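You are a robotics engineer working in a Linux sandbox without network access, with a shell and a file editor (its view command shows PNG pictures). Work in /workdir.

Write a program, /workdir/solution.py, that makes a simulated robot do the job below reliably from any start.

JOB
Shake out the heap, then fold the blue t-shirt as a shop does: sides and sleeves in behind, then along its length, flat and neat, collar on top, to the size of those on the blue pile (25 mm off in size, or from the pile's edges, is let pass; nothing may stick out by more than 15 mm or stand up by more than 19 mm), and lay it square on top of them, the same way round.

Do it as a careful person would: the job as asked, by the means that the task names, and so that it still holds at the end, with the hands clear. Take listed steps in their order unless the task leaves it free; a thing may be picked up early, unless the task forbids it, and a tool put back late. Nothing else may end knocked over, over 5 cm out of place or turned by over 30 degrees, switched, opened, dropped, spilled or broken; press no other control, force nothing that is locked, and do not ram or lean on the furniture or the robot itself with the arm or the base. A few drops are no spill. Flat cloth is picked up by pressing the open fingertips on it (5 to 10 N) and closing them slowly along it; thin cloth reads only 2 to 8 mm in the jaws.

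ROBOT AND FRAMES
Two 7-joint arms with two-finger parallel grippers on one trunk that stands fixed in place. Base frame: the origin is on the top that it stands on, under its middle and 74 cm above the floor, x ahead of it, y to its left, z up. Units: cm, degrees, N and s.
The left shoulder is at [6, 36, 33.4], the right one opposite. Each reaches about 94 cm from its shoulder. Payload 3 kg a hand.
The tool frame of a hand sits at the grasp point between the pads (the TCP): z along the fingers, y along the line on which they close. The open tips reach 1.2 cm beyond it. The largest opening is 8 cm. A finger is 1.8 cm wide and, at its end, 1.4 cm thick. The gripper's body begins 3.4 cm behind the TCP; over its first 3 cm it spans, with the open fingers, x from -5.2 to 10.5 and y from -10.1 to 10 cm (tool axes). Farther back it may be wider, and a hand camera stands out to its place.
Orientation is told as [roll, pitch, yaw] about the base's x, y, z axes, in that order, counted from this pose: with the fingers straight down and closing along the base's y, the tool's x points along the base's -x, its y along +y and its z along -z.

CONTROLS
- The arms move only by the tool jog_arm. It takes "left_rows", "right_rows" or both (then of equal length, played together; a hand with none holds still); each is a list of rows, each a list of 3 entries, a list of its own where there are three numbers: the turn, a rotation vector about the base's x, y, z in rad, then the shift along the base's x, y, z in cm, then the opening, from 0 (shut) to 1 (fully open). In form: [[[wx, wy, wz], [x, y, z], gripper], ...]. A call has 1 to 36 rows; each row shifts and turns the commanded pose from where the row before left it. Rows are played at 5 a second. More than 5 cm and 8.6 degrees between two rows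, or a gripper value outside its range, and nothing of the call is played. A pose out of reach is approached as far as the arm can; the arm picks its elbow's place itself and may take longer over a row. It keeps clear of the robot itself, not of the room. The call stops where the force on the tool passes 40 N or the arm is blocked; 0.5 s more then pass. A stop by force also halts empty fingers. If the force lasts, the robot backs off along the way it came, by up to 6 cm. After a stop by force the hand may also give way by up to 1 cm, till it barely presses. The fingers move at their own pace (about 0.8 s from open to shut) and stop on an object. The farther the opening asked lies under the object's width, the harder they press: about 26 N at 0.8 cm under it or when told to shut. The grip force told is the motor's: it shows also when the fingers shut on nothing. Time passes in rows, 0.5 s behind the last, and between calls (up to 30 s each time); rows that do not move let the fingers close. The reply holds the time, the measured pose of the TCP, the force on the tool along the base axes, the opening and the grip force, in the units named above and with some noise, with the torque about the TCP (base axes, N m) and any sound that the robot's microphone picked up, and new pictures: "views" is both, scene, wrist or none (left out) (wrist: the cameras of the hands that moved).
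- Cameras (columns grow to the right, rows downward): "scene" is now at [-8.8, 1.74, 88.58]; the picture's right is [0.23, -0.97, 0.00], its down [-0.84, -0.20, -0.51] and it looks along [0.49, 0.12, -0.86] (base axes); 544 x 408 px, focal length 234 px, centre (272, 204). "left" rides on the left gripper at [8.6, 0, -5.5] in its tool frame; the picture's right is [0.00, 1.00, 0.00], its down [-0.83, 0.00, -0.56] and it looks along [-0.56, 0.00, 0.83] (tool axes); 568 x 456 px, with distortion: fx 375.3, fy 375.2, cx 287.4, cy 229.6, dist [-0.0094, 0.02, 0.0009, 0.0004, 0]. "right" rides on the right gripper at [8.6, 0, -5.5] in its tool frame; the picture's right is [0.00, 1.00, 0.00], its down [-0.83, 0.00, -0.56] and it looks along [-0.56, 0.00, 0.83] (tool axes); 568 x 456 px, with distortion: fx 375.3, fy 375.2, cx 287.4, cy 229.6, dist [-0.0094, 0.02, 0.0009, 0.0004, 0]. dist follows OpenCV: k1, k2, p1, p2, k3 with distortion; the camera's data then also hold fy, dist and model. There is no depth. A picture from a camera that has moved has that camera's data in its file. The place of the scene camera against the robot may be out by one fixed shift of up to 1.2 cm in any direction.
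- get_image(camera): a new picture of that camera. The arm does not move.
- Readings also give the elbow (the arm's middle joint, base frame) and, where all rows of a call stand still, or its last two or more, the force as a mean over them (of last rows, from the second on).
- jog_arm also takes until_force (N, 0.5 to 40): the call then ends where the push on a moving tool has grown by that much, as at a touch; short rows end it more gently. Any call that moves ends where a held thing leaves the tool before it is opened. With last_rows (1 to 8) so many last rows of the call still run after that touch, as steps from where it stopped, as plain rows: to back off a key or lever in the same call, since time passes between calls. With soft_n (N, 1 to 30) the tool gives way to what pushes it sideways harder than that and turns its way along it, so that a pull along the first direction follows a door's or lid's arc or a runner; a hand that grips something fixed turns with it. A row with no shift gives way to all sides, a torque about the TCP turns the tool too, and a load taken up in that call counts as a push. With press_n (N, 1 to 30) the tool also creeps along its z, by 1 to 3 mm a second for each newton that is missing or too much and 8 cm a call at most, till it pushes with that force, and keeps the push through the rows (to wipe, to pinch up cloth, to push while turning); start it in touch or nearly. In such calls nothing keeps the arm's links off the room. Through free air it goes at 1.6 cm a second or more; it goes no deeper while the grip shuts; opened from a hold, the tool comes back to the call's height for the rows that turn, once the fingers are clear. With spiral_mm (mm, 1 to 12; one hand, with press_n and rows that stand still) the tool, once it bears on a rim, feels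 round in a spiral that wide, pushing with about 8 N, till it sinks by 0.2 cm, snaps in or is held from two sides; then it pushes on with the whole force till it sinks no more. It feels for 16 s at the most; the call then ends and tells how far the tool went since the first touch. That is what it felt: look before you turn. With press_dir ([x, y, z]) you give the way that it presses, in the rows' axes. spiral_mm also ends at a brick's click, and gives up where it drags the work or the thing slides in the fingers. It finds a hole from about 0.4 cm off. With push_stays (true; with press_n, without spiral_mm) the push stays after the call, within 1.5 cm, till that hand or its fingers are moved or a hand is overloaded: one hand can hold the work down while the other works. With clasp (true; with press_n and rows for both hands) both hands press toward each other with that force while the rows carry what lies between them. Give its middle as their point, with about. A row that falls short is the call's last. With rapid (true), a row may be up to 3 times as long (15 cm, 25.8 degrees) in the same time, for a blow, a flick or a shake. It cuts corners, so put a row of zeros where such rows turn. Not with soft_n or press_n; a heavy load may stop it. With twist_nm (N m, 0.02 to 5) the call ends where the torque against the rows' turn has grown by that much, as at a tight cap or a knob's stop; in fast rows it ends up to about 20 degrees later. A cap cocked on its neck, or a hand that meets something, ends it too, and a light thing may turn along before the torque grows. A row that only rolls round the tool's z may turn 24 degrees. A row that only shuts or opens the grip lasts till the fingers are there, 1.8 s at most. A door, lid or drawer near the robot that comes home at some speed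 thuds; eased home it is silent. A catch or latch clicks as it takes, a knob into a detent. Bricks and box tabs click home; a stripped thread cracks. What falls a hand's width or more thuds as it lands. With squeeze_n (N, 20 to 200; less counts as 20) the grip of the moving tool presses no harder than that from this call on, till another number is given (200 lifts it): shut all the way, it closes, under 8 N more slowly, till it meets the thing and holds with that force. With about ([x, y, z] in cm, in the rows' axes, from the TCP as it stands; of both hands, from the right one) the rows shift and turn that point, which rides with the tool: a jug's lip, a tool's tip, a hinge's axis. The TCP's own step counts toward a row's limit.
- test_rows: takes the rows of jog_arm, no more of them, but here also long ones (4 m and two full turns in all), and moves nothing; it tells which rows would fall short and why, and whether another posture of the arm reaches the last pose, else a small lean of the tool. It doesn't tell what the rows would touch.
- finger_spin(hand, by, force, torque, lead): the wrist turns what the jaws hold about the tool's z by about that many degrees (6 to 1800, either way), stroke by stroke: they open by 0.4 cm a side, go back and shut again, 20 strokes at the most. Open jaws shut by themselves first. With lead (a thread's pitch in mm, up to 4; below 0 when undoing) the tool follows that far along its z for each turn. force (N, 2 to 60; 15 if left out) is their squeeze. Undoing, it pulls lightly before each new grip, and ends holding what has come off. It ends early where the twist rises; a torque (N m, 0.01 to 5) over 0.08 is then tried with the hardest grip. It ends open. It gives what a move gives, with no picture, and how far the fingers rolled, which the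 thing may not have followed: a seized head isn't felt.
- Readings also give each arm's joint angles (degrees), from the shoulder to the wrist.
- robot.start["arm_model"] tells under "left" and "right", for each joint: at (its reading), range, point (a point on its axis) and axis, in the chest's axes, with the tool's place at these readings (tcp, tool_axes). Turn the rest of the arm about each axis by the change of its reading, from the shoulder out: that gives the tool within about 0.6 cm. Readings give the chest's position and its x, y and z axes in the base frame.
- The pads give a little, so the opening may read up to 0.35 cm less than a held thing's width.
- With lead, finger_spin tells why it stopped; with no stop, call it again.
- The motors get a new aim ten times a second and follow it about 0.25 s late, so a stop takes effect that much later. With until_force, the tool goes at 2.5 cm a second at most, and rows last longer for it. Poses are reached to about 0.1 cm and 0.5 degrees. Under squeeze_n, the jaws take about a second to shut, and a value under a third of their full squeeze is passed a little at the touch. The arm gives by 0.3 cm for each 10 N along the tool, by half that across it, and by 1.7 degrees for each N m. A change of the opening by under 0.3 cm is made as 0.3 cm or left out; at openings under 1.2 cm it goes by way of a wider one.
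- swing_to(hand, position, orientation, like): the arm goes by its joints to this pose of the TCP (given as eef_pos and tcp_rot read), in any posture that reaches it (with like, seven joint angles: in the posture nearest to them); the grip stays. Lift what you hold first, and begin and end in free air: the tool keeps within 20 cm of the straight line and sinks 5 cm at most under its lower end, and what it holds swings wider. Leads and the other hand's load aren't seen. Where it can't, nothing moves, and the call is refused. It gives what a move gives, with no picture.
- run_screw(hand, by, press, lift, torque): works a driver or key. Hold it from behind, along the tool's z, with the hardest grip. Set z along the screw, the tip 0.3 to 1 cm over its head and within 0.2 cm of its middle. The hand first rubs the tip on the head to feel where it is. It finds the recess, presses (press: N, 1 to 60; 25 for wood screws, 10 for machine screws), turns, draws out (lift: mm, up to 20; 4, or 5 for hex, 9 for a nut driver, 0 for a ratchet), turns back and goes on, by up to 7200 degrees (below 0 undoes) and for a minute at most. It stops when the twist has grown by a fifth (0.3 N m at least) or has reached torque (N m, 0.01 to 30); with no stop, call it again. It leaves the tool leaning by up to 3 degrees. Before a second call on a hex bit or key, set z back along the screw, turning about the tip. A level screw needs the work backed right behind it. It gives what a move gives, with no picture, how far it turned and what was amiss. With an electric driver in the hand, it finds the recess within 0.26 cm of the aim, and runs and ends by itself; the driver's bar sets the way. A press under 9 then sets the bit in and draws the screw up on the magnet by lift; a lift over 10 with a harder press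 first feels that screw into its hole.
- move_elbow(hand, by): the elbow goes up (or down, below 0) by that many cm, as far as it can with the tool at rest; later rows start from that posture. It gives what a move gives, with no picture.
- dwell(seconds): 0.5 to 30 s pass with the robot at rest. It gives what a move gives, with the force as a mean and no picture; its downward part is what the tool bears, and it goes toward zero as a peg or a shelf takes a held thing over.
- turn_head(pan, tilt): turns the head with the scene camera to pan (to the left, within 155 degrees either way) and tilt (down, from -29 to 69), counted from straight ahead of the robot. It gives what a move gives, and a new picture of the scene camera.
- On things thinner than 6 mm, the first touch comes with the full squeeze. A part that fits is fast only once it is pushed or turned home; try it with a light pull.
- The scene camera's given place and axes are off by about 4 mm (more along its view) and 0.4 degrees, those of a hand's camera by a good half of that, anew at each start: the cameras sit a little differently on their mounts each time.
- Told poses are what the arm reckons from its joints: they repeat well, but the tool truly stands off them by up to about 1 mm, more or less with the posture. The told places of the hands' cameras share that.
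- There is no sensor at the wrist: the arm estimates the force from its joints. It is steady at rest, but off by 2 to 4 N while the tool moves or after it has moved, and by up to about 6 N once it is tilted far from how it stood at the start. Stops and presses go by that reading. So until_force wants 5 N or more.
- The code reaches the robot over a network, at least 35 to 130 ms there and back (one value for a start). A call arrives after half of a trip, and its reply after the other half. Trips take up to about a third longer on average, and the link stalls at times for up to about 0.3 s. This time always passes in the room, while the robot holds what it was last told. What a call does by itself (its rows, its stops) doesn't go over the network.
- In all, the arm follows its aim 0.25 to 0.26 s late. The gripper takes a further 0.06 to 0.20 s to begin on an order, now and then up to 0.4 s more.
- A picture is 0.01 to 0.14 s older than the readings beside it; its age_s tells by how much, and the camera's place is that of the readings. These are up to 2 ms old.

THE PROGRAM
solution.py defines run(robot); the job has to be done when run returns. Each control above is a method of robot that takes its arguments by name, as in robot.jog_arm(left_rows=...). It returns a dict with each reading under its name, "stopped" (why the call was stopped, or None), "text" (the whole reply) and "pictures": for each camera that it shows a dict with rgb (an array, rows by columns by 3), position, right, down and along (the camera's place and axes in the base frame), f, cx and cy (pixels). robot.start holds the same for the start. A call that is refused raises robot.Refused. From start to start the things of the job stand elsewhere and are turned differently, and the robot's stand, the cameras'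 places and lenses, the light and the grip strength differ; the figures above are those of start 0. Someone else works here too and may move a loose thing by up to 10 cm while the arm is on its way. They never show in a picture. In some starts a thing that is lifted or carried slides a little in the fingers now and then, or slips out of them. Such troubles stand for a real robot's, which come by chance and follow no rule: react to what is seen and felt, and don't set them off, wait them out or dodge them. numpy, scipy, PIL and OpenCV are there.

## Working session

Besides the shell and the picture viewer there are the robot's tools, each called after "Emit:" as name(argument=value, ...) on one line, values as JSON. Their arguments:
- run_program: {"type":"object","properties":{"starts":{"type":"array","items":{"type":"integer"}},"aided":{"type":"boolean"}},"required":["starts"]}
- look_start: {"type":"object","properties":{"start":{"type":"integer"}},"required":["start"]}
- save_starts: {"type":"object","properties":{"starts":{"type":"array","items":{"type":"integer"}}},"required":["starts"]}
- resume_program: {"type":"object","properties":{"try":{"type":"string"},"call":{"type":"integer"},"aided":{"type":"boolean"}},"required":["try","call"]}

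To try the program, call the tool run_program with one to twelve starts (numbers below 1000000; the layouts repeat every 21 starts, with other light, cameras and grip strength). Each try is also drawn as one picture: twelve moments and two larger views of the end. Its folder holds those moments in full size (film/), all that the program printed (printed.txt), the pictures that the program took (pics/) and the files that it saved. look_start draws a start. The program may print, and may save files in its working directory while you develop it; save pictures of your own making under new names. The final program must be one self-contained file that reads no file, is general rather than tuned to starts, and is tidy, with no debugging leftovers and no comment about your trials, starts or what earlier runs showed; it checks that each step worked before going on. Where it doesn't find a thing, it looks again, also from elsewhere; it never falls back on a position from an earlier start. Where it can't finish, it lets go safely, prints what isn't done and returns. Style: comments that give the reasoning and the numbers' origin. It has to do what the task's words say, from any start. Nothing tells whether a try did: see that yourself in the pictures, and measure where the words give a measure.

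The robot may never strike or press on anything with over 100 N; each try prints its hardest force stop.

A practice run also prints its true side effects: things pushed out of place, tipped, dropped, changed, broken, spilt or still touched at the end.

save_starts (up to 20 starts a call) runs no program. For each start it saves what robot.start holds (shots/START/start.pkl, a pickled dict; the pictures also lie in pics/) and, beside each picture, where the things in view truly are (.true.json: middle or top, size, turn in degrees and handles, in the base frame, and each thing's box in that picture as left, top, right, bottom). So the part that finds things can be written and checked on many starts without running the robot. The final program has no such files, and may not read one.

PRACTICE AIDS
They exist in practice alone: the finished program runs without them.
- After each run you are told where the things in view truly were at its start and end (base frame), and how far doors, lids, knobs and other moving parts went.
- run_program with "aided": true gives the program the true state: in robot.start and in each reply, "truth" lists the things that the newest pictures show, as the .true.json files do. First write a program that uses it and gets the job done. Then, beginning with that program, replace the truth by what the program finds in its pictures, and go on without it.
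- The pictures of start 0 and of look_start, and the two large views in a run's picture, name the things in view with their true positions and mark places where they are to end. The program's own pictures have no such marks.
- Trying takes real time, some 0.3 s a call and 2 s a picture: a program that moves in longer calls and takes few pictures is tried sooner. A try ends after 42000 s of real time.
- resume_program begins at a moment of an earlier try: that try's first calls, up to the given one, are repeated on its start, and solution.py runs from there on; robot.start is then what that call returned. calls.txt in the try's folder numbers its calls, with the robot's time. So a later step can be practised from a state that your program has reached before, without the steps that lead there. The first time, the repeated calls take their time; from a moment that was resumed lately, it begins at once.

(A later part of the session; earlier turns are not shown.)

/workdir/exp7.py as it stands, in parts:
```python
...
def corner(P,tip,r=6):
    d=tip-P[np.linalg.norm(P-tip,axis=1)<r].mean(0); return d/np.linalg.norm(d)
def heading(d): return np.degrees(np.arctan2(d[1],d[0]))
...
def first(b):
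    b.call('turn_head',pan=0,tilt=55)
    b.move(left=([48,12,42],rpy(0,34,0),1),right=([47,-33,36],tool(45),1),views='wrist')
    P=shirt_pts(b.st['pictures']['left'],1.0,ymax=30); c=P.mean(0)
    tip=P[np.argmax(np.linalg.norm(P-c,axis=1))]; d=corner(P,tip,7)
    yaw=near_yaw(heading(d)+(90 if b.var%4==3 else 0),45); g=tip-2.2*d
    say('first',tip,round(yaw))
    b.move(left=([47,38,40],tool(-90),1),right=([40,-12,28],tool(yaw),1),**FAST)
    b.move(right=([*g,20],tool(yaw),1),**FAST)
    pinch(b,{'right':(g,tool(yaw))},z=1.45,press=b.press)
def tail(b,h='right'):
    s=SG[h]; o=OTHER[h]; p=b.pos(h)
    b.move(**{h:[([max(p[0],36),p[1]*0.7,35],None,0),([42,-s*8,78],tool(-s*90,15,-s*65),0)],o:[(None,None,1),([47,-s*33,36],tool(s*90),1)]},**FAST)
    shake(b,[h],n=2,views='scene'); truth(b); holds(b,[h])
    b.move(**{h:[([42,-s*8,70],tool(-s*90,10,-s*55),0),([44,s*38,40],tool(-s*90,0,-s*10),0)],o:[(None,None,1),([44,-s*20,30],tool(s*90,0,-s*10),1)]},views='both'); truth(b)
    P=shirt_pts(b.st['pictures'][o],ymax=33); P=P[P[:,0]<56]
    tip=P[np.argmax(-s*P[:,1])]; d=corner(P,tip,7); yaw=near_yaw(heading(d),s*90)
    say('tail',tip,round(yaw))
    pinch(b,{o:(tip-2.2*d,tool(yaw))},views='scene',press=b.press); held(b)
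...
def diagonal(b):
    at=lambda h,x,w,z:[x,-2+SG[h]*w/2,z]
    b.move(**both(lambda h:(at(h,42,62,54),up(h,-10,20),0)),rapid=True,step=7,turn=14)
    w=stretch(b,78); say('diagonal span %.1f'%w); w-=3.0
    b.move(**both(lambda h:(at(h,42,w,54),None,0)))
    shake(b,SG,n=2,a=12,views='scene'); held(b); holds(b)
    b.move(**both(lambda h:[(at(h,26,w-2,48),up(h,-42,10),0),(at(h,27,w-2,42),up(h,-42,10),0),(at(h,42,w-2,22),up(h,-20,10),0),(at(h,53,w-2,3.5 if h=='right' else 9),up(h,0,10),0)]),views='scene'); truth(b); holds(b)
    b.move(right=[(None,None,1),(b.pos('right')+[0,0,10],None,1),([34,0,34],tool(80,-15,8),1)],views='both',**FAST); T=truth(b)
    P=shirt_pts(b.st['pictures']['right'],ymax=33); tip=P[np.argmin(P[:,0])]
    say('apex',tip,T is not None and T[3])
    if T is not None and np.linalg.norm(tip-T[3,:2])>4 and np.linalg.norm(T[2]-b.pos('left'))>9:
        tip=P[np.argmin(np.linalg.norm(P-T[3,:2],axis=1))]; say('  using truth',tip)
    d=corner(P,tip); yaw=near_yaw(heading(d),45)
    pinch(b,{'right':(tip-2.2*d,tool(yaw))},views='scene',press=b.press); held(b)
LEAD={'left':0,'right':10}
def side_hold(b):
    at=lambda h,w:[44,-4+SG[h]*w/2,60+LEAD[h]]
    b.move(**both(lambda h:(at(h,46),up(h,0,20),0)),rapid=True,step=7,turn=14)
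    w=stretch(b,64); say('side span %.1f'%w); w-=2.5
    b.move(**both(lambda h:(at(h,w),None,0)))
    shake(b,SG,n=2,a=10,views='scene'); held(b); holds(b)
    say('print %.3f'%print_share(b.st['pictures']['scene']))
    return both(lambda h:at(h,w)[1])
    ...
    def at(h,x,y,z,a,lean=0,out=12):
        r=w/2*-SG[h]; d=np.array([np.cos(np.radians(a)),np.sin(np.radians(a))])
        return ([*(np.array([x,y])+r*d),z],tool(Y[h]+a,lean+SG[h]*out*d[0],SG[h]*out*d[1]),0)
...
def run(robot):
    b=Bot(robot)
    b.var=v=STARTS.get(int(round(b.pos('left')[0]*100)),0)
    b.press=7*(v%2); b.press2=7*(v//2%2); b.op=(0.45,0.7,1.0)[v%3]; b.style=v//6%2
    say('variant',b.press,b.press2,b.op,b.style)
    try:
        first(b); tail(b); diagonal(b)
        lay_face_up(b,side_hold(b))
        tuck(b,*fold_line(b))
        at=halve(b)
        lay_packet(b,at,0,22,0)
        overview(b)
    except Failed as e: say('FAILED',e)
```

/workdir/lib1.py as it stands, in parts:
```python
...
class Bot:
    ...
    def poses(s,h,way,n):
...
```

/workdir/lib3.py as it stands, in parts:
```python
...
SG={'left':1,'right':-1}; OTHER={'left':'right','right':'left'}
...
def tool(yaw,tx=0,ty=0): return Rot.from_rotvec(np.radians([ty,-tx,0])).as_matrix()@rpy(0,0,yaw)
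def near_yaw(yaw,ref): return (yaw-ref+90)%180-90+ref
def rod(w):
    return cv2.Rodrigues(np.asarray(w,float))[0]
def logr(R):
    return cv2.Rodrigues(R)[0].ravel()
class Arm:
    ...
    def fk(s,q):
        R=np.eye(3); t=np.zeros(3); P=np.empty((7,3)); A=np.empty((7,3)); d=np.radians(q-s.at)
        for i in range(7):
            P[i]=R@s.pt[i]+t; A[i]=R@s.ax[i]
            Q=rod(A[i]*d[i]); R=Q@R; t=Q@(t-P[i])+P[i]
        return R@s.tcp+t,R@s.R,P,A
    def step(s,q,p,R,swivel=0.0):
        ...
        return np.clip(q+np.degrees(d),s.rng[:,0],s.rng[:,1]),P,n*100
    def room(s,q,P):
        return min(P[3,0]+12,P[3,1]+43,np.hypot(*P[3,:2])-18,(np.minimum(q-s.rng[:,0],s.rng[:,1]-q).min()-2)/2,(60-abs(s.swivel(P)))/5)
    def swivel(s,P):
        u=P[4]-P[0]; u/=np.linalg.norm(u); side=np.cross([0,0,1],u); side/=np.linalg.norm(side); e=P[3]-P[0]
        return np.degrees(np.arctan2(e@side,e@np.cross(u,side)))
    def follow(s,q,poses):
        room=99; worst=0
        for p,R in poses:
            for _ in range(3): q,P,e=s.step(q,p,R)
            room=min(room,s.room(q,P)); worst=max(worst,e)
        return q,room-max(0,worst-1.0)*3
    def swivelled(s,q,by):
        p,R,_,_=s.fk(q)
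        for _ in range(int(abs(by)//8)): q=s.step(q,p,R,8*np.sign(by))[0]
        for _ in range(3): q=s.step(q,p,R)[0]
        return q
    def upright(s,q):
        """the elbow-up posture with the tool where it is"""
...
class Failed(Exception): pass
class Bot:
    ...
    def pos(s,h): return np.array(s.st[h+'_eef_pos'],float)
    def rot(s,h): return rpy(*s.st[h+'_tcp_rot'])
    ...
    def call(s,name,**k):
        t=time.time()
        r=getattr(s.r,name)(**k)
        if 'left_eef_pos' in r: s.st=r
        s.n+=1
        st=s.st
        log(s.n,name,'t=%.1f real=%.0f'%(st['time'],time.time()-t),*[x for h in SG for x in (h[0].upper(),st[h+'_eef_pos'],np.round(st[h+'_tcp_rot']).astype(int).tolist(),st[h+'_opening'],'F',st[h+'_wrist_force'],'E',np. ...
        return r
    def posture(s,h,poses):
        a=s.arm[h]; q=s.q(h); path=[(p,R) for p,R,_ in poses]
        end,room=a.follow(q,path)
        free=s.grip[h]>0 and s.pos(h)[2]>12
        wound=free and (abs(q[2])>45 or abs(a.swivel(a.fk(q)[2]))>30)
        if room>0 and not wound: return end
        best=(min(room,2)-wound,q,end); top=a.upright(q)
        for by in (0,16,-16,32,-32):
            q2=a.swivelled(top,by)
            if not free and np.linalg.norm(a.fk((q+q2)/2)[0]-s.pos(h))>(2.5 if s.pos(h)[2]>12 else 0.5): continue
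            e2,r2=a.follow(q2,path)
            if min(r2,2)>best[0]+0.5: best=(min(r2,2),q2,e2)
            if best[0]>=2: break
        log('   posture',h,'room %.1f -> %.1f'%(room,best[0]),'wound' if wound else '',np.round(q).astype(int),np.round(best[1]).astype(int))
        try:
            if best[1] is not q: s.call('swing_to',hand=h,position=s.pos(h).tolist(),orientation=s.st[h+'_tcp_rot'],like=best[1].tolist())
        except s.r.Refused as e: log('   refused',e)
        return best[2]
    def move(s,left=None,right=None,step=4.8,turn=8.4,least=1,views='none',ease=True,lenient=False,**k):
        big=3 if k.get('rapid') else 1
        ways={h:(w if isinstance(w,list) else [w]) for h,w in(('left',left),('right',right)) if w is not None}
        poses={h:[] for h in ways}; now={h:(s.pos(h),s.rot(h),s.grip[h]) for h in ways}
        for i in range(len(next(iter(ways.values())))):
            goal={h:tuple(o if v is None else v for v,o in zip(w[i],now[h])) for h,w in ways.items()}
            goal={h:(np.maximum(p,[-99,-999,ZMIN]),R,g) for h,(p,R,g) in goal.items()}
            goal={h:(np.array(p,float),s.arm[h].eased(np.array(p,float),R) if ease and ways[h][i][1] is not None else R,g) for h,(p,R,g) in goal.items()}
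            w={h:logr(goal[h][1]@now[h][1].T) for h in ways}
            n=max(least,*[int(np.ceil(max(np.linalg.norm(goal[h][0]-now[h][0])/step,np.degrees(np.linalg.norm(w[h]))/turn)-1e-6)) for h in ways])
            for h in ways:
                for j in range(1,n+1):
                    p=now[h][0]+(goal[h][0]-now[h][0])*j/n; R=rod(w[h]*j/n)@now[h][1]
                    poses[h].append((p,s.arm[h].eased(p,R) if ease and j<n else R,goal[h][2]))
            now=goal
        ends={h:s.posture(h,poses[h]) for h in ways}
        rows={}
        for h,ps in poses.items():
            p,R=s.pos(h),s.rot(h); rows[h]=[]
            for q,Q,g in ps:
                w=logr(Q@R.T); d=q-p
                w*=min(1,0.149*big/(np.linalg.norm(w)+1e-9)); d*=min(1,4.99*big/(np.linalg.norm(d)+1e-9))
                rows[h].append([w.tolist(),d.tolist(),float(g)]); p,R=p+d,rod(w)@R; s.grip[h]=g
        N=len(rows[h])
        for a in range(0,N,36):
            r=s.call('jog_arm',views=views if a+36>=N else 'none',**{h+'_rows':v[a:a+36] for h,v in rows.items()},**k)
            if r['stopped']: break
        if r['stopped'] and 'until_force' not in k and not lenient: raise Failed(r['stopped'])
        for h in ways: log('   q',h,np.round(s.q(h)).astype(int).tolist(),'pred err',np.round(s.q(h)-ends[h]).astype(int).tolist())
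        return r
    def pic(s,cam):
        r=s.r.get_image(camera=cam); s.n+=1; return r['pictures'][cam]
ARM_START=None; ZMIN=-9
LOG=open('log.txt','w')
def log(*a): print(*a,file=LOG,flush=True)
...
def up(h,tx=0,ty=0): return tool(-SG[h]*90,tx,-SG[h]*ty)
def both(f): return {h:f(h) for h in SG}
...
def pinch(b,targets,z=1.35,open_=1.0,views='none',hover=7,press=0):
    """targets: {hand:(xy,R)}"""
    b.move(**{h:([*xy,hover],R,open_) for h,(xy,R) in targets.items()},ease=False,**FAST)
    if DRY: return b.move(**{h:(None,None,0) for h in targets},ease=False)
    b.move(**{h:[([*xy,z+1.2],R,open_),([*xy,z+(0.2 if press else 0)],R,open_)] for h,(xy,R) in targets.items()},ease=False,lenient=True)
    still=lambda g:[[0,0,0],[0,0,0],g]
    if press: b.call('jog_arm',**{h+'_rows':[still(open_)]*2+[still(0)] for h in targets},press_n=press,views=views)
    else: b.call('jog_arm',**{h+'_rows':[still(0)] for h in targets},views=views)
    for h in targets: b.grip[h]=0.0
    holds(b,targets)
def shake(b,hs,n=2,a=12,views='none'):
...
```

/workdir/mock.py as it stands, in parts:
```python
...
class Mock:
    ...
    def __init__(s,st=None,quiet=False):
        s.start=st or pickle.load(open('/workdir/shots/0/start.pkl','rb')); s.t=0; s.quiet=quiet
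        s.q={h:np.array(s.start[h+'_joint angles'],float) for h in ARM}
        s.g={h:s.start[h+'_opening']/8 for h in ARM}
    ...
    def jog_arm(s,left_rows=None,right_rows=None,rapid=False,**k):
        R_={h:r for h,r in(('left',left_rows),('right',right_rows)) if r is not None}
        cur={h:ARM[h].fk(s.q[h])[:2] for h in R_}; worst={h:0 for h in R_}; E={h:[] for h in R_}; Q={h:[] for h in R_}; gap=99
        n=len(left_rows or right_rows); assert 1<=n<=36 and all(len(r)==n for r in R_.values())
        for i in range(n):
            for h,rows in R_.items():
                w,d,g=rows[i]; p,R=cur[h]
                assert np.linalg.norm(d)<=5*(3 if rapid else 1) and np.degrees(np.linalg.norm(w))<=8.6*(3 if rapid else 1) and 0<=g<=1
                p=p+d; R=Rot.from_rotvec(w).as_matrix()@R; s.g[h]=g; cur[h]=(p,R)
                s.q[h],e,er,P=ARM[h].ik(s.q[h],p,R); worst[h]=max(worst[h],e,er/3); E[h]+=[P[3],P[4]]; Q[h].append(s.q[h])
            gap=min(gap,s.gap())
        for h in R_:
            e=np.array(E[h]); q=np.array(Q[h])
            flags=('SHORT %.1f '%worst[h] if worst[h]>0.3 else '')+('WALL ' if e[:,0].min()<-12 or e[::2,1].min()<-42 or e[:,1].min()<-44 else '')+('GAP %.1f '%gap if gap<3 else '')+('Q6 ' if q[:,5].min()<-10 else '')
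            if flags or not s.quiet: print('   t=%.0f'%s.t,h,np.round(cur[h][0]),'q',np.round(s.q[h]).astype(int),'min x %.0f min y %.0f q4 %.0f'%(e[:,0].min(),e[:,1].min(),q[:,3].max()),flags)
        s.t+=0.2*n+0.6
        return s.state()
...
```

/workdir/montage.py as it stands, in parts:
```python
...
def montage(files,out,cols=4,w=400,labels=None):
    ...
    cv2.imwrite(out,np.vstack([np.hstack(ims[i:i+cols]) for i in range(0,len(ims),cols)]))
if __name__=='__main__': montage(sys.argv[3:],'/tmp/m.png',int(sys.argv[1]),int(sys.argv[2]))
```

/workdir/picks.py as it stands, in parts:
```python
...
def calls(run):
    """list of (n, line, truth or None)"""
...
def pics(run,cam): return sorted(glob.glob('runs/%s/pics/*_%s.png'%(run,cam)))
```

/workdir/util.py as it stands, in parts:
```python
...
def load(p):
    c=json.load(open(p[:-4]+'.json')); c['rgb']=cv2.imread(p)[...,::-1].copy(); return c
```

View /tmp/m.png

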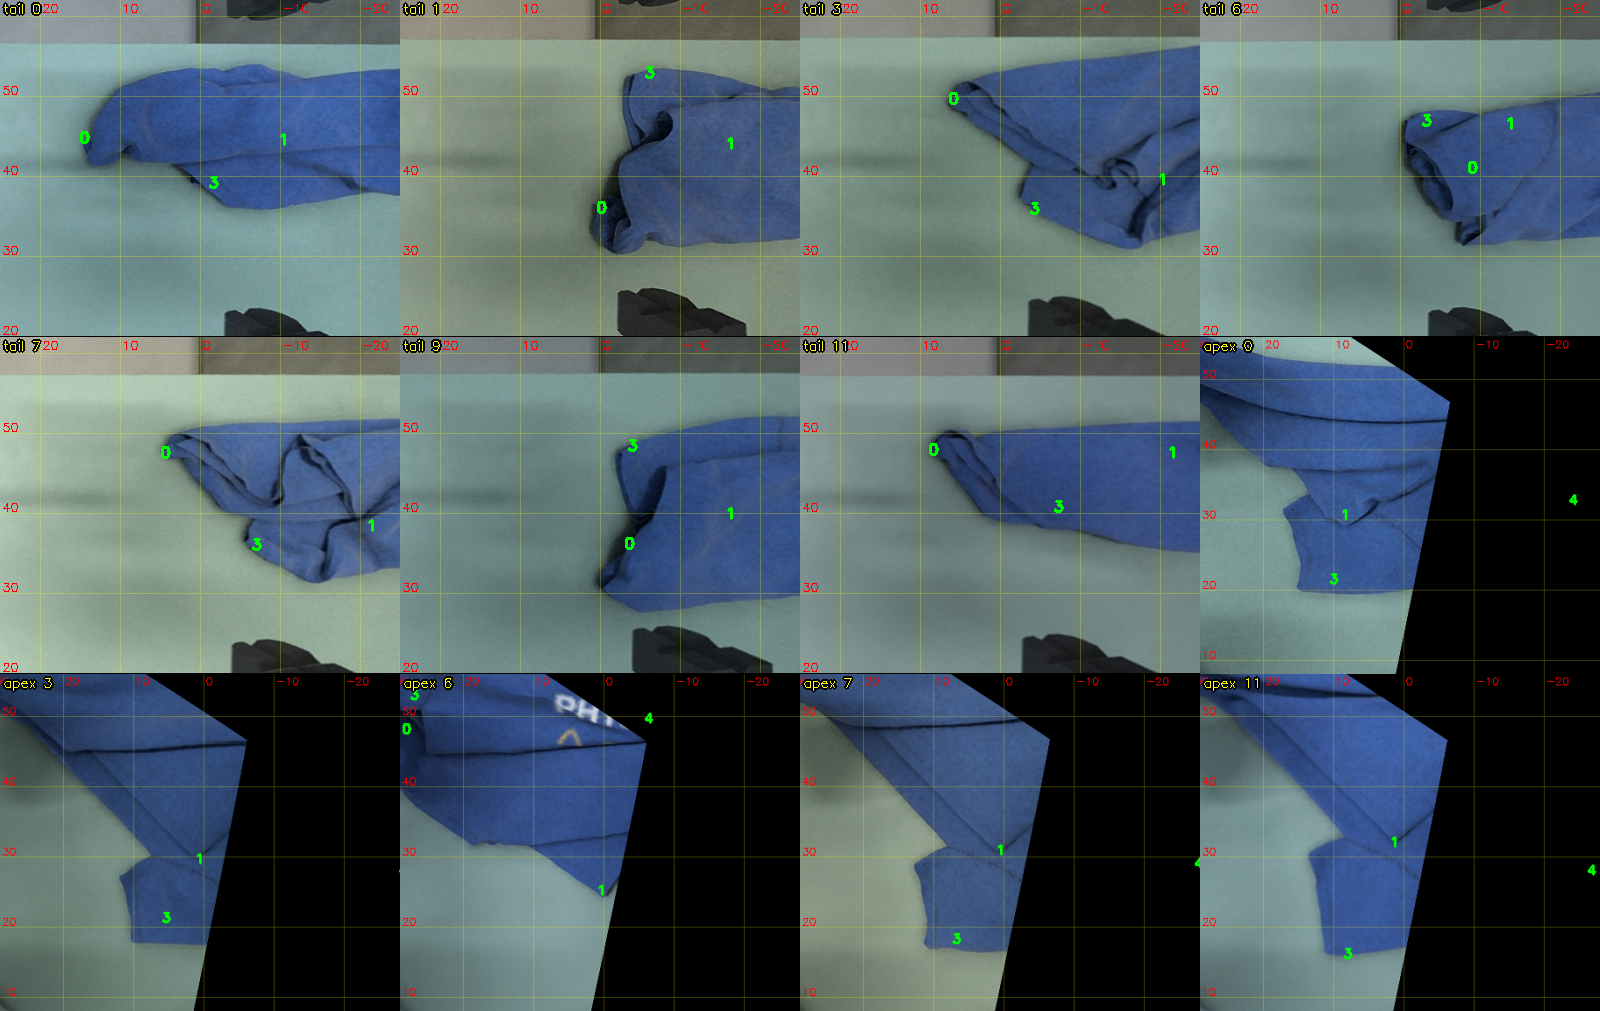

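```bash
cd /workdir && python3 - <<'EOF'
s=open('lib3.py').read()
a=s.index('    def room(s,q,P):'); b=s.index('    def swivel(s,P):')
s=s[:a]+'''    def room(s,q,P):
        return min(P[3,0]+11,P[3,1]+40,P[4:,1].min()+46,np.hypot(*P[3,:2])-18,(np.minimum(q-s.rng[:,0],s.rng[:,1]-q).min()-2)/2,(60-abs(s.swivel(P)))/5)
'''+s[b:]
a=s.index('    def follow(s,q,poses):'); b=s.index('    def swivelled(s,q,by):')
s=s[:a]+'''    def follow(s,q,poses):
        """how many of the poses the arm passes with room to spare, and the least room on that way"""
        least=99; allow=min(0,s.room(q,s.fk(q)[2])-0.3)
        for n,(p,R,_) in enumerate(poses):
            for _ in range(4): q,P,e=s.step(q,p,R)
            room=s.room(q,P)
            if room<allow or e>1.5: return n,least
            least=min(least,room)
        return len(poses),least
'''+s[b:]
a=s.index('    def posture(s,h,poses):'); b=s.index('    def move(s,')
s=s[:a]+'''    def posture(s,h,poses):
        a=s.arm[h]; q=s.q(h); n,room=a.follow(q,poses); high=s.pos(h)[2]>12
        wound=s.grip[h]>0 and high and (abs(q[2])>45 or abs(a.swivel(a.fk(q)[2]))>30)
        if n==len(poses) and not wound: return n
        best=(n+min(room,2)/10-wound*0.5,n,q)
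        if high:
            top=a.upright(q)
            for by in (0,16,-16,32,-32,48,-48):
                q2=a.swivelled(top,by)
                if a.room(q2,a.fk(q2)[2])<0 or (s.grip[h]==0 and np.linalg.norm(a.fk((q+q2)/2)[0]-s.pos(h))>4): continue
                n2,r2=a.follow(q2,poses)
                if n2+min(r2,2)/10>best[0]+0.03 and (n2==len(poses) or n<4): best=(n2+min(r2,2)/10,n2,q2)
                if best[0]>=len(poses)+0.2: break
        log('   posture',h,'%d -> %.2f of %d'%(n,best[0],len(poses)),'wound' if wound else '',np.round(q).astype(int),np.round(best[2]).astype(int))
        if best[2] is not q:
            try: s.call('swing_to',hand=h,position=s.pos(h).tolist(),orientation=s.st[h+'_tcp_rot'],like=best[2].tolist())
            except s.r.Refused as e: log('   refused',e)
            n=a.follow(s.q(h),poses)[0]
        return n if n==len(poses) else max(n-1,min(n,1))
'''+s[b:]
a=s.index("        ends={h:s.posture(h,poses[h]) for h in ways}"); b=s.index('    def pic(s,cam):')
s=s[:a]+'''        while True:
            n=min(36,*[s.posture(h,poses[h]) for h in ways])
            if n==0: raise Failed('no room for the arm')
            rows={}
            for h in ways:
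                p,R=s.pos(h),s.rot(h); rows[h+'_rows']=[]
                for q,Q,g in poses[h][:n]:
                    w=logr(Q@R.T); d=q-p
                    w*=min(1,0.149*big/(np.linalg.norm(w)+1e-9)); d*=min(1,4.99*big/(np.linalg.norm(d)+1e-9))
                    rows[h+'_rows'].append([w.tolist(),d.tolist(),float(g)]); p,R=p+d,rod(w)@R; s.grip[h]=g
                poses[h]=poses[h][n:]
            r=s.call('jog_arm',views='none' if poses[h] and 'until_force' not in k else views,**rows,**k)
            if r['stopped'] and 'until_force' not in k and not lenient: raise Failed(r['stopped'])
            if r['stopped'] or not poses[h]: break
        for h in ways: log('   q',h,np.round(s.q(h)).astype(int).tolist())
        return r
'''+s[b:]
a=s.index("    still=lambda g:"); b=s.index("    for h in targets: b.grip[h]=0.0")
s=s[:a]+'''    still=lambda g:[[0,0,0],[0,0,0],g]
    if press: r=b.call('jog_arm',**{h+'_rows':[still(open_)]*2+[still(0)] for h in targets},press_n=press,views=views)
    else: r=b.call('jog_arm',**{h+'_rows':[still(0)] for h in targets},views=views)
    if r['stopped']: b.call('jog_arm',**{h+'_rows':[[[0,0,0],[0,0,0.15],0],still(0)] for h in targets},views=views)
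'''+s[b:]
open('lib3.py','w').write(s)
e=open('exp7.py').read()
e=e.replace("yaw=near_yaw(heading(d)+(90 if b.var%4==3 else 0),45)","yaw=near_yaw(heading(d)+90,45)")
e=e.replace("([42,-s*8,78],tool(-s*90,15,-s*65),0)]","([46,-s*10,80],tool(-s*90,10,-s*65),0)]")
e=e.replace("[([42,-s*8,70],tool(-s*90,10,-s*55),0),([44,s*38,40],tool(-s*90,0,-s*10),0)],o:[(None,None,1),([44,-s*20,30],tool(s*90,0,-s*10),1)]}","[([46,s*38,40],tool(-s*90,-10,-s*10),0)],o:[([46,-s*18,30],tool(s*90,0,-s*10),1)]}")
e=e.replace("(at(h,42,62,54),up(h,-10,20),0)","(at(h,46,62,54),up(h,-15,20),0)").replace("(at(h,42,w,54),None,0)","(at(h,46,w,54),None,0)")
e=e.replace("([34,0,34],tool(80,-15,8),1)","([36,0,32],tool(80,-20,-14),1)")
e=e.replace("tip=P[np.argmin(P[:,0])]\n    say('apex'","tip=P[np.argmax(P@[-1,0.6])]\n    say('apex'")
a=e.index("    if T is not None and np.linalg.norm(tip-T[3,:2])>4"); b=e.index("    d=corner(P,tip); yaw=near_yaw(heading(d),45)")
e=e[:a]+e[b:]
e=e.replace("d=corner(P,tip); yaw=near_yaw(heading(d),45)","d=corner(P,tip); yaw=near_yaw(heading(d)+90,45)")
e=e.replace("at=lambda h,w:[44,-4+SG[h]*w/2,60+LEAD[h]]","at=lambda h,w:[48,-4+SG[h]*w/2,60+LEAD[h]]").replace("(at(h,46),up(h,0,20),0)","(at(h,46),up(h,-10,20),0)")
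e=e.replace("b.press=7*(v%2); b.press2=7*(v//2%2)","b.press=0; b.press2=6*(v%2)")
open('exp7.py','w').write(e)
EOF
cat > /tmp/d7.py <<'EOF'
import sys; sys.path.insert(0,'/workdir')
import pickle
from mock import Mock
src=open('/workdir/lib3.py').read().replace("open('log.txt','w')","open('/tmp/log.txt','w')")+open('/workdir/exp7.py').read()
exec(src)
def blob(x0,x1,y0,y1):
    X,Y=np.meshgrid(np.arange(x0,x1,.25),np.arange(y0,y1,.25)); return np.stack([X.ravel(),Y.ravel()],1)
def tri(tip,c):
    tip,c=np.array(tip,float),np.array(c,float); u=(c-tip); n=np.array([-u[1],u[0]])
    return np.array([tip+u*t+n*t*s*0.5 for t in np.linspace(0,1,30) for s in np.linspace(-1,1,9)])
def log(*a):
    if 'posture' in str(a[0]) or 'refused' in str(a[0]): print('     t=%.0f'%M.t,*a)
say=lambda *a: print(*a) if a[0]=='FAILED' else None
print_share=lambda c:0
def stretch(b,limit):
    w=b.pos('left')[1]-b.pos('right')[1]; limit-=6
    b.move(**both(lambda h:(b.pos(h)+[0,SG[h]*(limit-w)/2,0],None,0)),ease=False); return limit
for k,t0,t1,t2 in ((0,(29,17),(44,14),(20,12)),(1,(53,2),(36,2),(16,9)),(3,(29,17),(50,6),(24,16))):
    print('==',k)
    Q=[np.r_[tri(t0,(43,10)),blob(38,46,6,14)],tri(t1,(44,-15)),tri(t2,(35,0)),blob(25,52,-38,23),blob(27,54,-38,23)]
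    shirt_pts=lambda *a,**k:Q.pop(0)
    M=Mock(pickle.load(open('/workdir/shots/%d/start.pkl'%k,'rb')),quiet=True); run(M); print('end',M.t)
EOF
sed -i 's/e\[::2,1\].min()<-42 or e\[:,1\].min()<-44/e[::2,1].min()<-40.5 or e[:,1].min()<-46/' mock.py; python3 /tmp/d7.py
```

```text
== 0
     t=36    posture right 6 -> 6.10 of 12  [ 58  30  10 136 -19  16  34] [ 58  30  10 136 -19  16  34]
     t=38    posture right 1 -> 7.20 of 7  [ 31 -26  16 151  18  50 -33] [ 18 -28  28 150  26  52 -39]
   t=59 right [ 53. -36.  52.] q [ 24 -17 -20 108  -6  88 -85] min x 3 min y -41 q4 158 WALL 
     t=62    posture right 0 -> 9.20 of 9  [ 24 -17 -20 108  -6  88 -85] [  0 -15   0 108   0  88 -90]
     t=74    posture left 2 -> 3.20 of 3 wound [ -2 -28  52 147  29  57  28] [ 51 -18   0 149   3  51  48]
end 92.60000000000001
== 1
     t=36    posture right 7 -> 7.05 of 12  [ 59  27  12 142 -24  13  28] [ 59  27  12 142 -24  13  28]
     t=38    posture right 1 -> 6.20 of 6  [ 26 -29  13 142  15  72 -45] [ 10 -32  27 142  23  74 -52]
     t=73    posture left 1 -> 3.20 of 3 wound [ -2 -28  51 147  28  56  29] [ 51 -18   0 149   3  51  48]
end 91.9
== 3
     t=36    posture right 6 -> 6.06 of 12  [ 60  33   7 127 -12  20  43] [ 60  33   7 127 -12  20  43]
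     t=38    posture right 1 -> 7.20 of 7  [ 36 -20  11 147  14  47 -20] [ 17 -23  29 146  23  49 -27]
     t=46    posture right 9 -> 24.20 of 24  [ 12  -7 -16  71  22 122 -84] [ -2  -6  -4  71  23 122 -85]
     t=72    posture left 4 -> 4.20 of 4 wound [-19   4  54  90  20 107  35] [ 33   2   0  89  22 108  33]
end 93.80000000000001
```

```bash
cd /workdir && cat lib3.py exp7.py > solution.py
```

```text
(no output)
```

Emit:
run_program(starts=[0,1,2,3,4,5,6,7,8,9,10,11], aided=true)

```text
start 0: the program ran to its end; ended at 109 s after 47 calls; force stops 0; side effects: open day tee is still touched; picture: runs/010_start0/film.png
truly, at the start (base frame, cm): blue t-shirt middle [43.8, 10.8, 4.4], its own corners (two of the hem, then the upper outer ends) [[42.9, 20.2, 0.4], [45.6, 9.8, 0.2], [31.2, 18.9, 1.2], [49.7, 17.7, 0.1]], the middle of its top edge [40.6, -0.1, 0.5], 12% lying open
truly, at the end (base frame, cm): blue t-shirt middle [42.9, -11.9, 1.1], its own corners (two of the hem, then the upper outer ends) [[42.2, 21.2, 0.2], [46.8, 17.8, 0.2], [50.1, -22.8, 0.1], [39.1, -33.7, 1.1]], the middle of its top edge [32.9, -39.2, 1.1], 43% lying open
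variant 0 0 0.45 0
first [29.25 17.25] 56
tail [47.75  1.5 ] -84
  held {'left': (0, 1.5), 'right': (2, 2.3)} t 27.3
diagonal span 76.5
  held {'left': (0, 1.4), 'right': (2, 2.2)} t 40.5
apex [18.  9.] [18.7  6.7  0.1]
  held {'left': (0, 1.4), 'right': (3, 1.9)} t 54.5
side span 55.4
  held {'left': (0, 1.5), 'right': (3, 1.8)} t 64.1
print 0.019
seam [-3.00e-02  5.64e+01] rms 0.08
line [ 48.99747697 -36.00774038] [47.2495964  21.01531372] length 57.0
line pinch 0.45 0.23 0.26
strip y -42.8 21.8 x at [(30.25, 55.25), (29.5, 54.0), (29.0, 53.25), (29.75, 55.5), (32.25, 56.75)]
FAILED empty hand

start 1: the program ran to its end; ended at 128 s after 52 calls; force stops 0; side effects: none; picture: runs/010_start1/film.png
truly, at the start (base frame, cm): blue t-shirt middle [39.2, 9.2, 4.4], its own corners (two of the hem, then the upper outer ends) [[40.1, -0.2, 0.4], [37.4, 10.2, 0.2], [51.8, 1.1, 1.2], [33.3, 2.3, 0.1]], the middle of its top edge [42.4, 20.1, 0.5], 12% lying open
truly, at the end (base frame, cm): blue t-shirt middle [40.4, 0.6, 1.7], its own corners (two of the hem, then the upper outer ends) [[29.9, -1.9, 1.2], [29.9, 10.1, 0.2], [47.1, -9.8, 3.5], [29.9, 2.1, 1.1]], the middle of its top edge [28.7, 11.6, 1.2], 23% lying open
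variant 0 6 0.7 0
first [53.  3.] 62
tail [41.  -4.5] -85
  held {'left': (3, 0.2), 'right': (2, 2.1)} t 25.8
diagonal span 65.2
  held {'left': (3, 0.1), 'right': (2, 2.2)} t 36.1
apex [20.5  17.75] [52.9 28.2  8.8]
  held {'left': (3, 0.3), 'right': (0, 4.4)} t 50.2
side span 48.2
  held {'left': (3, 0.2), 'right': (0, 4.8)} t 58.5
print 0.000
seam [-0.13 56.72] rms 0.41
line [ 51.64119378 -35.21088062] [46.24020369 18.79902037] length 54.3
line pinch 0.7 0.59 0.57
strip y -39.8 25.8 x at [(32.0, 52.25), (31.25, 49.25), (30.5, 48.75), (30.25, 56.25), (30.5, 52.75)]
middle pinch 0.69 0.42 w 19.8

start 2: the program ran to its end; ended at 112 s after 46 calls; force stops 0; side effects: none; picture: runs/010_start2/film.png
truly, at the start (base frame, cm): blue t-shirt middle [43.8, 10.8, 4.4], its own corners (two of the hem, then the upper outer ends) [[42.9, 20.2, 0.4], [45.6, 9.8, 0.2], [31.2, 18.9, 1.2], [49.7, 17.7, 0.1]], the middle of its top edge [40.6, -0.1, 0.5], 12% lying open
truly, at the end (base frame, cm): blue t-shirt middle [41.9, -10.4, 1.1], its own corners (two of the hem, then the upper outer ends) [[44.2, 23.4, 0.2], [39.1, 22.9, 0.2], [50.9, -23.3, 0.1], [36.9, -33.9, 0.5]], the middle of its top edge [34.8, -39.4, 0.7], 39% lying open
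variant 0 0 1.0 0
first [29.25 17.25] 60
tail [51.25  2.75] -94
  held {'left': (0, 2.1), 'right': (2, 2.2)} t 28.3
diagonal span 75.9
  held {'left': (0, 2.1), 'right': (2, 2.2)} t 40.1
apex [18. 10.] [18.   8.   0.1]
  held {'left': (0, 2.1), 'right': (3, 2.0)} t 54.4
side span 55.6
  held {'left': (0, 2.0), 'right': (3, 2.0)} t 64.0
print 0.007
seam [3.000e-02 5.723e+01] rms 0.16
line [ 47.83761312 -35.01488194] [49.28187724 22.01185572] length 57.0
line pinch 1.0 0.48 0.65
strip y -41.0 23.2 x at [(30.5, 54.5), (38.75, 55.75), (30.25, 49.0), (30.0, 47.25), (31.5, 50.0)]
FAILED empty hand

start 3: the program ran to its end; ended at 130 s after 52 calls; force stops 0; side effects: none; picture: runs/010_start3/film.png
truly, at the start (base frame, cm): blue t-shirt middle [43.8, 10.8, 4.4], its own corners (two of the hem, then the upper outer ends) [[42.9, 20.2, 0.4], [45.6, 9.8, 0.2], [31.2, 18.9, 1.2], [49.7, 17.7, 0.1]], the middle of its top edge [40.6, -0.1, 0.5], 12% lying open
truly, at the end (base frame, cm): blue t-shirt middle [37.8, 0.6, 2.3], its own corners (two of the hem, then the upper outer ends) [[32.2, 2.6, 0.2], [29.8, -8.5, 0.2], [27.8, -2.2, 1.9], [26.1, 3.0, 4.5]], the middle of its top edge [29.4, 4.9, 0.2], 25% lying open
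variant 0 6 0.45 0
first [29. 17.] 61
tail [49.  4.] -83
  held {'left': (0, 0.6), 'right': (2, 2.2)} t 28.9
diagonal span 71.6
  held {'left': (0, 0.6), 'right': (2, 2.2)} t 40.7
apex [18.75  9.5 ] [20.   6.4  0.1]
  held {'left': (0, 0.6), 'right': (3, 1.6)} t 58.4
side span 52.3
  held {'left': (0, 0.6), 'right': (3, 1.6)} t 68.4
print 0.015
seam [3.000e-02 5.781e+01] rms 0.13
line [ 48.09810695 -37.01950349] [49.90101029 18.26953227] length 55.3
line pinch 0.45 0.3 0.26
strip y -42.0 22.0 x at [(29.75, 53.5), (38.25, 53.0), (29.25, 54.0), (29.75, 56.0), (32.25, 57.0)]
middle pinch 0.26 0.3 w 22.0

start 4: the program ran to its end; ended at 127 s after 52 calls; force stops 0; side effects: none; picture: runs/010_start4/film.png
truly, at the start (base frame, cm): blue t-shirt middle [43.8, 10.8, 4.4], its own corners (two of the hem, then the upper outer ends) [[42.9, 20.2, 0.4], [45.6, 9.8, 0.2], [31.2, 18.9, 1.2], [49.7, 17.7, 0.1]], the middle of its top edge [40.6, -0.1, 0.5], 12% lying open
truly, at the end (base frame, cm): blue t-shirt middle [39.4, -0.4, 2.0], its own corners (two of the hem, then the upper outer ends) [[27.6, -4.7, 0.2], [24.4, -4.7, 0.7], [36.3, -12.3, 0.1], [28.4, 2.2, 2.2]], the middle of its top edge [24.2, 9.9, 0.2], 23% lying open
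variant 0 0 0.7 0
first [29.5 17. ] 61
tail [49.5   0.75] -94
  held {'left': (0, 2.2), 'right': (2, 2.2)} t 27.3
diagonal span 71.8
  held {'left': (0, 2.3), 'right': (2, 2.2)} t 36.8
apex [18.   9.5] [18.9  6.8  0.1]
  held {'left': (0, 2.2), 'right': (3, 1.9)} t 53.0
side span 53.7
  held {'left': (0, 2.3), 'right': (3, 1.9)} t 64.7
print 0.006
seam [3.000e-02 5.729e+01] rms 0.09
line [ 47.88467597 -33.7602859 ] [49.35588496 21.26053829] length 55.0
line pinch 0.7 0.4 0.32
strip y -40.5 25.0 x at [(31.5, 54.0), (31.0, 55.75), (30.75, 51.0), (31.0, 49.25), (31.75, 51.5)]
middle pinch 0.46 0.36 w 17.0

start 5: the program ran to its end; ended at 122 s after 52 calls; force stops 0; side effects: none; picture: runs/010_start5/film.png
truly, at the start (base frame, cm): blue t-shirt middle [43.8, 10.8, 4.4], its own corners (two of the hem, then the upper outer ends) [[42.9, 20.2, 0.4], [45.6, 9.8, 0.2], [31.2, 18.9, 1.2], [49.7, 17.7, 0.1]], the middle of its top edge [40.6, -0.1, 0.5], 12% lying open
truly, at the end (base frame, cm): blue t-shirt middle [39.5, -1.1, 2.0], its own corners (two of the hem, then the upper outer ends) [[26.7, -3.3, 0.2], [25.1, -6.8, 0.7], [36.7, -12.1, 0.1], [29.2, 4.7, 2.9]], the middle of its top edge [23.0, 9.1, 0.7], 23% lying open
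variant 0 6 1.0 0
first [29.5 17.5] 60
tail [47.   -0.25] -82
  held {'left': (0, 1.5), 'right': (2, 1.8)} t 29.0
diagonal span 70.7
  held {'left': (0, 1.5), 'right': (2, 1.8)} t 40.3
apex [18.    8.75] [20.4  5.4  0.1]
  held {'left': (0, 1.5), 'right': (3, 1.9)} t 57.5
side span 52.5
  held {'left': (0, 1.5), 'right': (3, 1.9)} t 66.6
print 0.021
seam [ 0.06 57.65] rms 0.10
line [ 47.10899726 -36.02017408] [50.27264386 20.27682534] length 56.4
line pinch 1.0 0.5 0.47
strip y -41.2 24.5 x at [(31.0, 55.25), (30.0, 56.25), (29.5, 50.0), (29.75, 49.25), (30.5, 50.0)]
middle pinch 0.84 0.43 w 17.3

start 6: the program ran to its end; ended at 123 s after 53 calls; force stops 0; side effects: none; picture: runs/010_start6/film.png
truly, at the start (base frame, cm): blue t-shirt middle [39.2, 9.2, 4.4], its own corners (two of the hem, then the upper outer ends) [[40.1, -0.2, 0.4], [37.4, 10.2, 0.2], [51.8, 1.1, 1.2], [33.3, 2.3, 0.1]], the middle of its top edge [42.4, 20.1, 0.5], 12% lying open
truly, at the end (base frame, cm): blue t-shirt middle [39.8, 0.1, 2.0], its own corners (two of the hem, then the upper outer ends) [[28.2, -2.0, 2.8], [27.6, -2.4, 1.0], [38.6, -16.4, 3.6], [28.7, 2.8, 0.5]], the middle of its top edge [27.1, 8.5, 0.5], 23% lying open
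variant 0 0 0.45 1
first [53.25  2.25] 60
tail [38.5  -5.25] -77
  held {'left': (3, 2.1), 'right': (2, 1.4)} t 26.5
diagonal span 67.7
  held {'left': (3, 2.2), 'right': (2, 1.3)} t 37.2
apex [20. 20.] [53.  30.8  7.4]
  held {'left': (3, 2.3), 'right': (0, 5.4)} t 51.4
side span 47.6
  held {'left': (3, 2.2), 'right': (0, 6.9)} t 59.8
print 0.001
seam [-0.18 57.21] rms 0.51
line [ 51.86066573 -35.23893343] [46.3903687  19.46403687] length 55.0
line pinch 0.45 0.57 0.27
strip y -39.5 26.0 x at [(32.5, 49.5), (31.0, 51.75), (30.5, 53.25), (30.5, 56.25), (31.5, 55.75)]
middle pinch 0.34 0.19 w 21.5

start 7: the program ran to its end; ended at 118 s after 53 calls; force stops 0; side effects: none; picture: runs/010_start7/film.png
truly, at the start (base frame, cm): blue t-shirt middle [43.8, 10.8, 4.4], its own corners (two of the hem, then the upper outer ends) [[42.9, 20.2, 0.4], [45.6, 9.8, 0.2], [31.2, 18.9, 1.2], [49.7, 17.7, 0.1]], the middle of its top edge [40.6, -0.1, 0.5], 12% lying open
truly, at the end (base frame, cm): blue t-shirt middle [39.6, -0.4, 2.1], its own corners (two of the hem, then the upper outer ends) [[28.2, -2.0, 1.2], [28.3, -3.3, 0.1], [38.2, -10.5, 0.1], [27.1, 0.7, 3.7]], the middle of its top edge [23.9, 9.3, 0.2], 23% lying open
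variant 0 6 0.7 1
first [29.5 17. ] 59
tail [49.25  0.75] -89
  held {'left': (0, 2.4), 'right': (2, 2.1)} t 24.9
diagonal span 68.6
  held {'left': (0, 2.4), 'right': (2, 2.1)} t 35.2
apex [18. 10.] [19.4  7.1  0.1]
  held {'left': (0, 2.5), 'right': (3, 1.3)} t 49.6
side span 52.5
  held {'left': (0, 2.4), 'right': (3, 1.3)} t 59.7
print 0.001
seam [1.000e-02 5.855e+01] rms 0.12
line [ 49.66229137 -35.50452624] [50.26894795 19.75528111] length 55.3
line pinch 0.7 0.33 0.38
strip y -40.8 25.5 x at [(31.5, 56.25), (31.0, 56.25), (31.5, 51.75), (31.25, 49.5), (31.25, 51.5)]
middle pinch 0.62 0.38 w 17.8

start 8: the program ran to its end; ended at 130 s after 52 calls; force stops 0; side effects: none; picture: runs/010_start8/film.png
truly, at the start (base frame, cm): blue t-shirt middle [43.8, 10.8, 4.4], its own corners (two of the hem, then the upper outer ends) [[42.9, 20.2, 0.4], [45.6, 9.8, 0.2], [31.2, 18.9, 1.2], [49.7, 17.7, 0.1]], the middle of its top edge [40.6, -0.1, 0.5], 12% lying open
truly, at the end (base frame, cm): blue t-shirt middle [39.5, -1.4, 1.7], its own corners (two of the hem, then the upper outer ends) [[28.2, 0.3, 0.7], [25.4, -3.3, 0.1], [36.3, -13.0, 0.1], [26.0, 3.2, 2.7]], the middle of its top edge [23.1, 8.4, 0.2], 24% lying open
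variant 0 0 1.0 1
first [29.75 18.  ] 54
tail [47.75  1.5 ] -98
  held {'left': (0, 1.4), 'right': (2, 1.2)} t 28.2
diagonal span 70.8
  held {'left': (0, 1.4), 'right': (2, 1.2)} t 40.2
apex [18.25  9.5 ] [20.2  6.7  0.1]
  held {'left': (0, 1.4), 'right': (3, 1.4)} t 57.6
side span 54.2
  held {'left': (0, 1.3), 'right': (3, 1.5)} t 67.5
print 0.016
seam [-0.   58.36] rms 0.12
line [ 49.91350601 -36.00089249] [49.82866635 19.75088058] length 55.8
line pinch 1.0 0.55 0.44
strip y -40.2 25.0 x at [(31.5, 56.75), (30.75, 57.75), (31.0, 51.5), (31.0, 49.75), (32.25, 51.25)]
middle pinch 0.73 0.67 w 17.5

start 9: the program ran to its end; ended at 129 s after 52 calls; force stops 0; side effects: none; picture: runs/010_start9/film.png
truly, at the start (base frame, cm): blue t-shirt middle [39.2, 9.2, 4.4], its own corners (two of the hem, then the upper outer ends) [[40.1, -0.2, 0.4], [37.4, 10.2, 0.2], [51.8, 1.1, 1.2], [33.3, 2.3, 0.1]], the middle of its top edge [42.4, 20.1, 0.5], 12% lying open
truly, at the end (base frame, cm): blue t-shirt middle [41.3, -0.4, 1.7], its own corners (two of the hem, then the upper outer ends) [[37.4, -4.1, 2.5], [36.0, 6.2, 0.2], [52.3, -12.6, 1.5], [31.5, -1.5, 0.4]], the middle of its top edge [31.0, 9.2, 2.0], 23% lying open
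variant 0 6 0.45 1
first [53.   2.5] 55
tail [48.5 -0.5] -111
  held {'left': (3, 1.4), 'right': (2, 1.3)} t 25.4
diagonal span 68.5
  held {'left': (3, 1.4), 'right': (2, 1.3)} t 36.7
apex [21.  16.5] [53.1 29.   7.8]
  held {'left': (3, 1.4), 'right': (0, 6.0)} t 55.1
side span 47.4
  held {'left': (3, 1.4), 'right': (0, 7.6)} t 63.7
print 0.003
seam [-0.11 56.38] rms 0.30
line [ 51.31899906 -34.71810009] [46.32642481 15.20764248] length 50.2
line pinch 0.45 0.32 0.48
strip y -40.5 23.5 x at [(33.75, 54.0), (32.25, 50.75), (31.75, 56.0), (31.25, 55.75), (31.25, 52.75)]
middle pinch 0.25 0.71 w 21.5

start 10: the program ran to its end; ended at 122 s after 52 calls; force stops 0; side effects: none; picture: runs/010_start10/film.png
truly, at the start (base frame, cm): blue t-shirt middle [43.8, 10.8, 4.4], its own corners (two of the hem, then the upper outer ends) [[42.9, 20.2, 0.4], [45.6, 9.8, 0.2], [31.2, 18.9, 1.2], [49.7, 17.7, 0.1]], the middle of its top edge [40.6, -0.1, 0.5], 12% lying open
truly, at the end (base frame, cm): blue t-shirt middle [39.7, -2.3, 2.0], its own corners (two of the hem, then the upper outer ends) [[28.6, -5.6, 0.5], [28.8, -4.5, 0.2], [39.2, -12.7, 0.1], [26.2, 0.7, 1.8]], the middle of its top edge [22.3, 9.2, 0.2], 24% lying open
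variant 0 0 0.7 1
first [28.75 18.  ] 57
tail [53.25  7.  ] -99
  held {'left': (0, 2.1), 'right': (2, 2.1)} t 28.2
diagonal span 77.7
  held {'left': (0, 2.3), 'right': (2, 2.1)} t 40.1
apex [17.25 11.5 ] [18.7  8.   0.1]
  held {'left': (0, 2.2), 'right': (3, 2.3)} t 54.8
side span 55.6
  held {'left': (0, 2.2), 'right': (3, 2.4)} t 64.6
print 0.012
seam [-3.000e-02  5.639e+01] rms 0.09
line [ 48.97872981 -32.51750788] [47.16397912 21.5139043 ] length 54.1
line pinch 0.7 0.4 0.34
strip y -41.2 25.2 x at [(30.0, 54.25), (41.5, 55.0), (29.25, 48.25), (29.75, 46.25), (31.5, 50.0)]
middle pinch 0.3 0.36 w 16.3

start 11: the program ran to its end; ended at 128 s after 52 calls; force stops 0; side effects: none; picture: runs/010_start11/film.png
truly, at the start (base frame, cm): blue t-shirt middle [43.8, 10.8, 4.4], its own corners (two of the hem, then the upper outer ends) [[42.9, 20.2, 0.4], [45.6, 9.8, 0.2], [31.2, 18.9, 1.2], [49.7, 17.7, 0.1]], the middle of its top edge [40.6, -0.1, 0.5], 12% lying open
truly, at the end (base frame, cm): blue t-shirt middle [39.0, -0.3, 2.2], its own corners (two of the hem, then the upper outer ends) [[29.0, 5.1, 1.2], [29.0, -6.1, 0.2], [33.2, -7.5, 1.8], [27.1, 1.6, 3.2]], the middle of its top edge [26.8, 6.6, 0.3], 22% lying open
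variant 0 6 1.0 1
first [29.25 17.5 ] 56
tail [47.75  1.75] -81
  held {'left': (0, 1.9), 'right': (2, 1.8)} t 25.7
diagonal span 71.9
  held {'left': (0, 1.9), 'right': (2, 1.8)} t 37.6
apex [18.    9.75] [19.5  6.3  0.1]
  held {'left': (0, 1.9), 'right': (3, 1.6)} t 55.0
side span 54.6
  held {'left': (0, 1.9), 'right': (3, 1.5)} t 64.9
print 0.016
seam [-2.000e-02  5.823e+01] rms 0.19
line [ 50.58367177 -37.50377854] [49.29409318 19.26236038] length 56.8
line pinch 1.0 0.41 0.46
strip y -41.2 23.2 x at [(30.75, 55.5), (30.0, 54.25), (30.75, 51.5), (30.25, 50.25), (31.75, 55.75)]
middle pinch 0.46 0.41 w 18.0
```

```bash
cd /workdir; cat > ov.py <<'EOF'
import sys
from util import *; from picks import *; from montage import montage
def overviews(r):
    out=[]
    for f in pics(r,'left'):
        c=load(f)
        if c['position'][2]>56 and abs(c['position'][1])<12 and c['along'][2]<-0.9: out.append(c)
    return out
def mark(im,T,xr,yr,res):
    for k,p in enumerate(T): cv2.putText(im,str(k),(int((yr[1]-p[1])/res)-4,int((xr[1]-p[0])/res)+4),0,0.45,(0,255,0),1)
def truths(r):
    C=calls(r); return [t for n,l,t in C if t is not None and re.search(r'L \[4[23]\.\d+, [12]\.\d+, 5[01]\.',l)]
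if __name__=='__main__':
    run=sys.argv[1]; ims=[]; lab=[]
    for s in sys.argv[2:]:
        r='%s_start%s'%(run,s); O=overviews(r); TT=truths(r)
        for k in range(3):
            if k<len(O):
                xr,yr=(12,62),(-46,30); im=top(O[k],xr,yr,res=0.14,z=0.3)
                if k<len(TT): mark(im,TT[k],xr,yr,0.14)
                im=np.clip(im*1.25,0,255).astype(np.uint8)
            else: im=np.zeros((357,543,3),np.uint8)
            ims.append(im); lab.append('%s'%s)
    montage(ims,'/tmp/m.png',3,543,lab)
EOF
python3 ov.py 010 0 3 4 8
```

```text
(no output)
```

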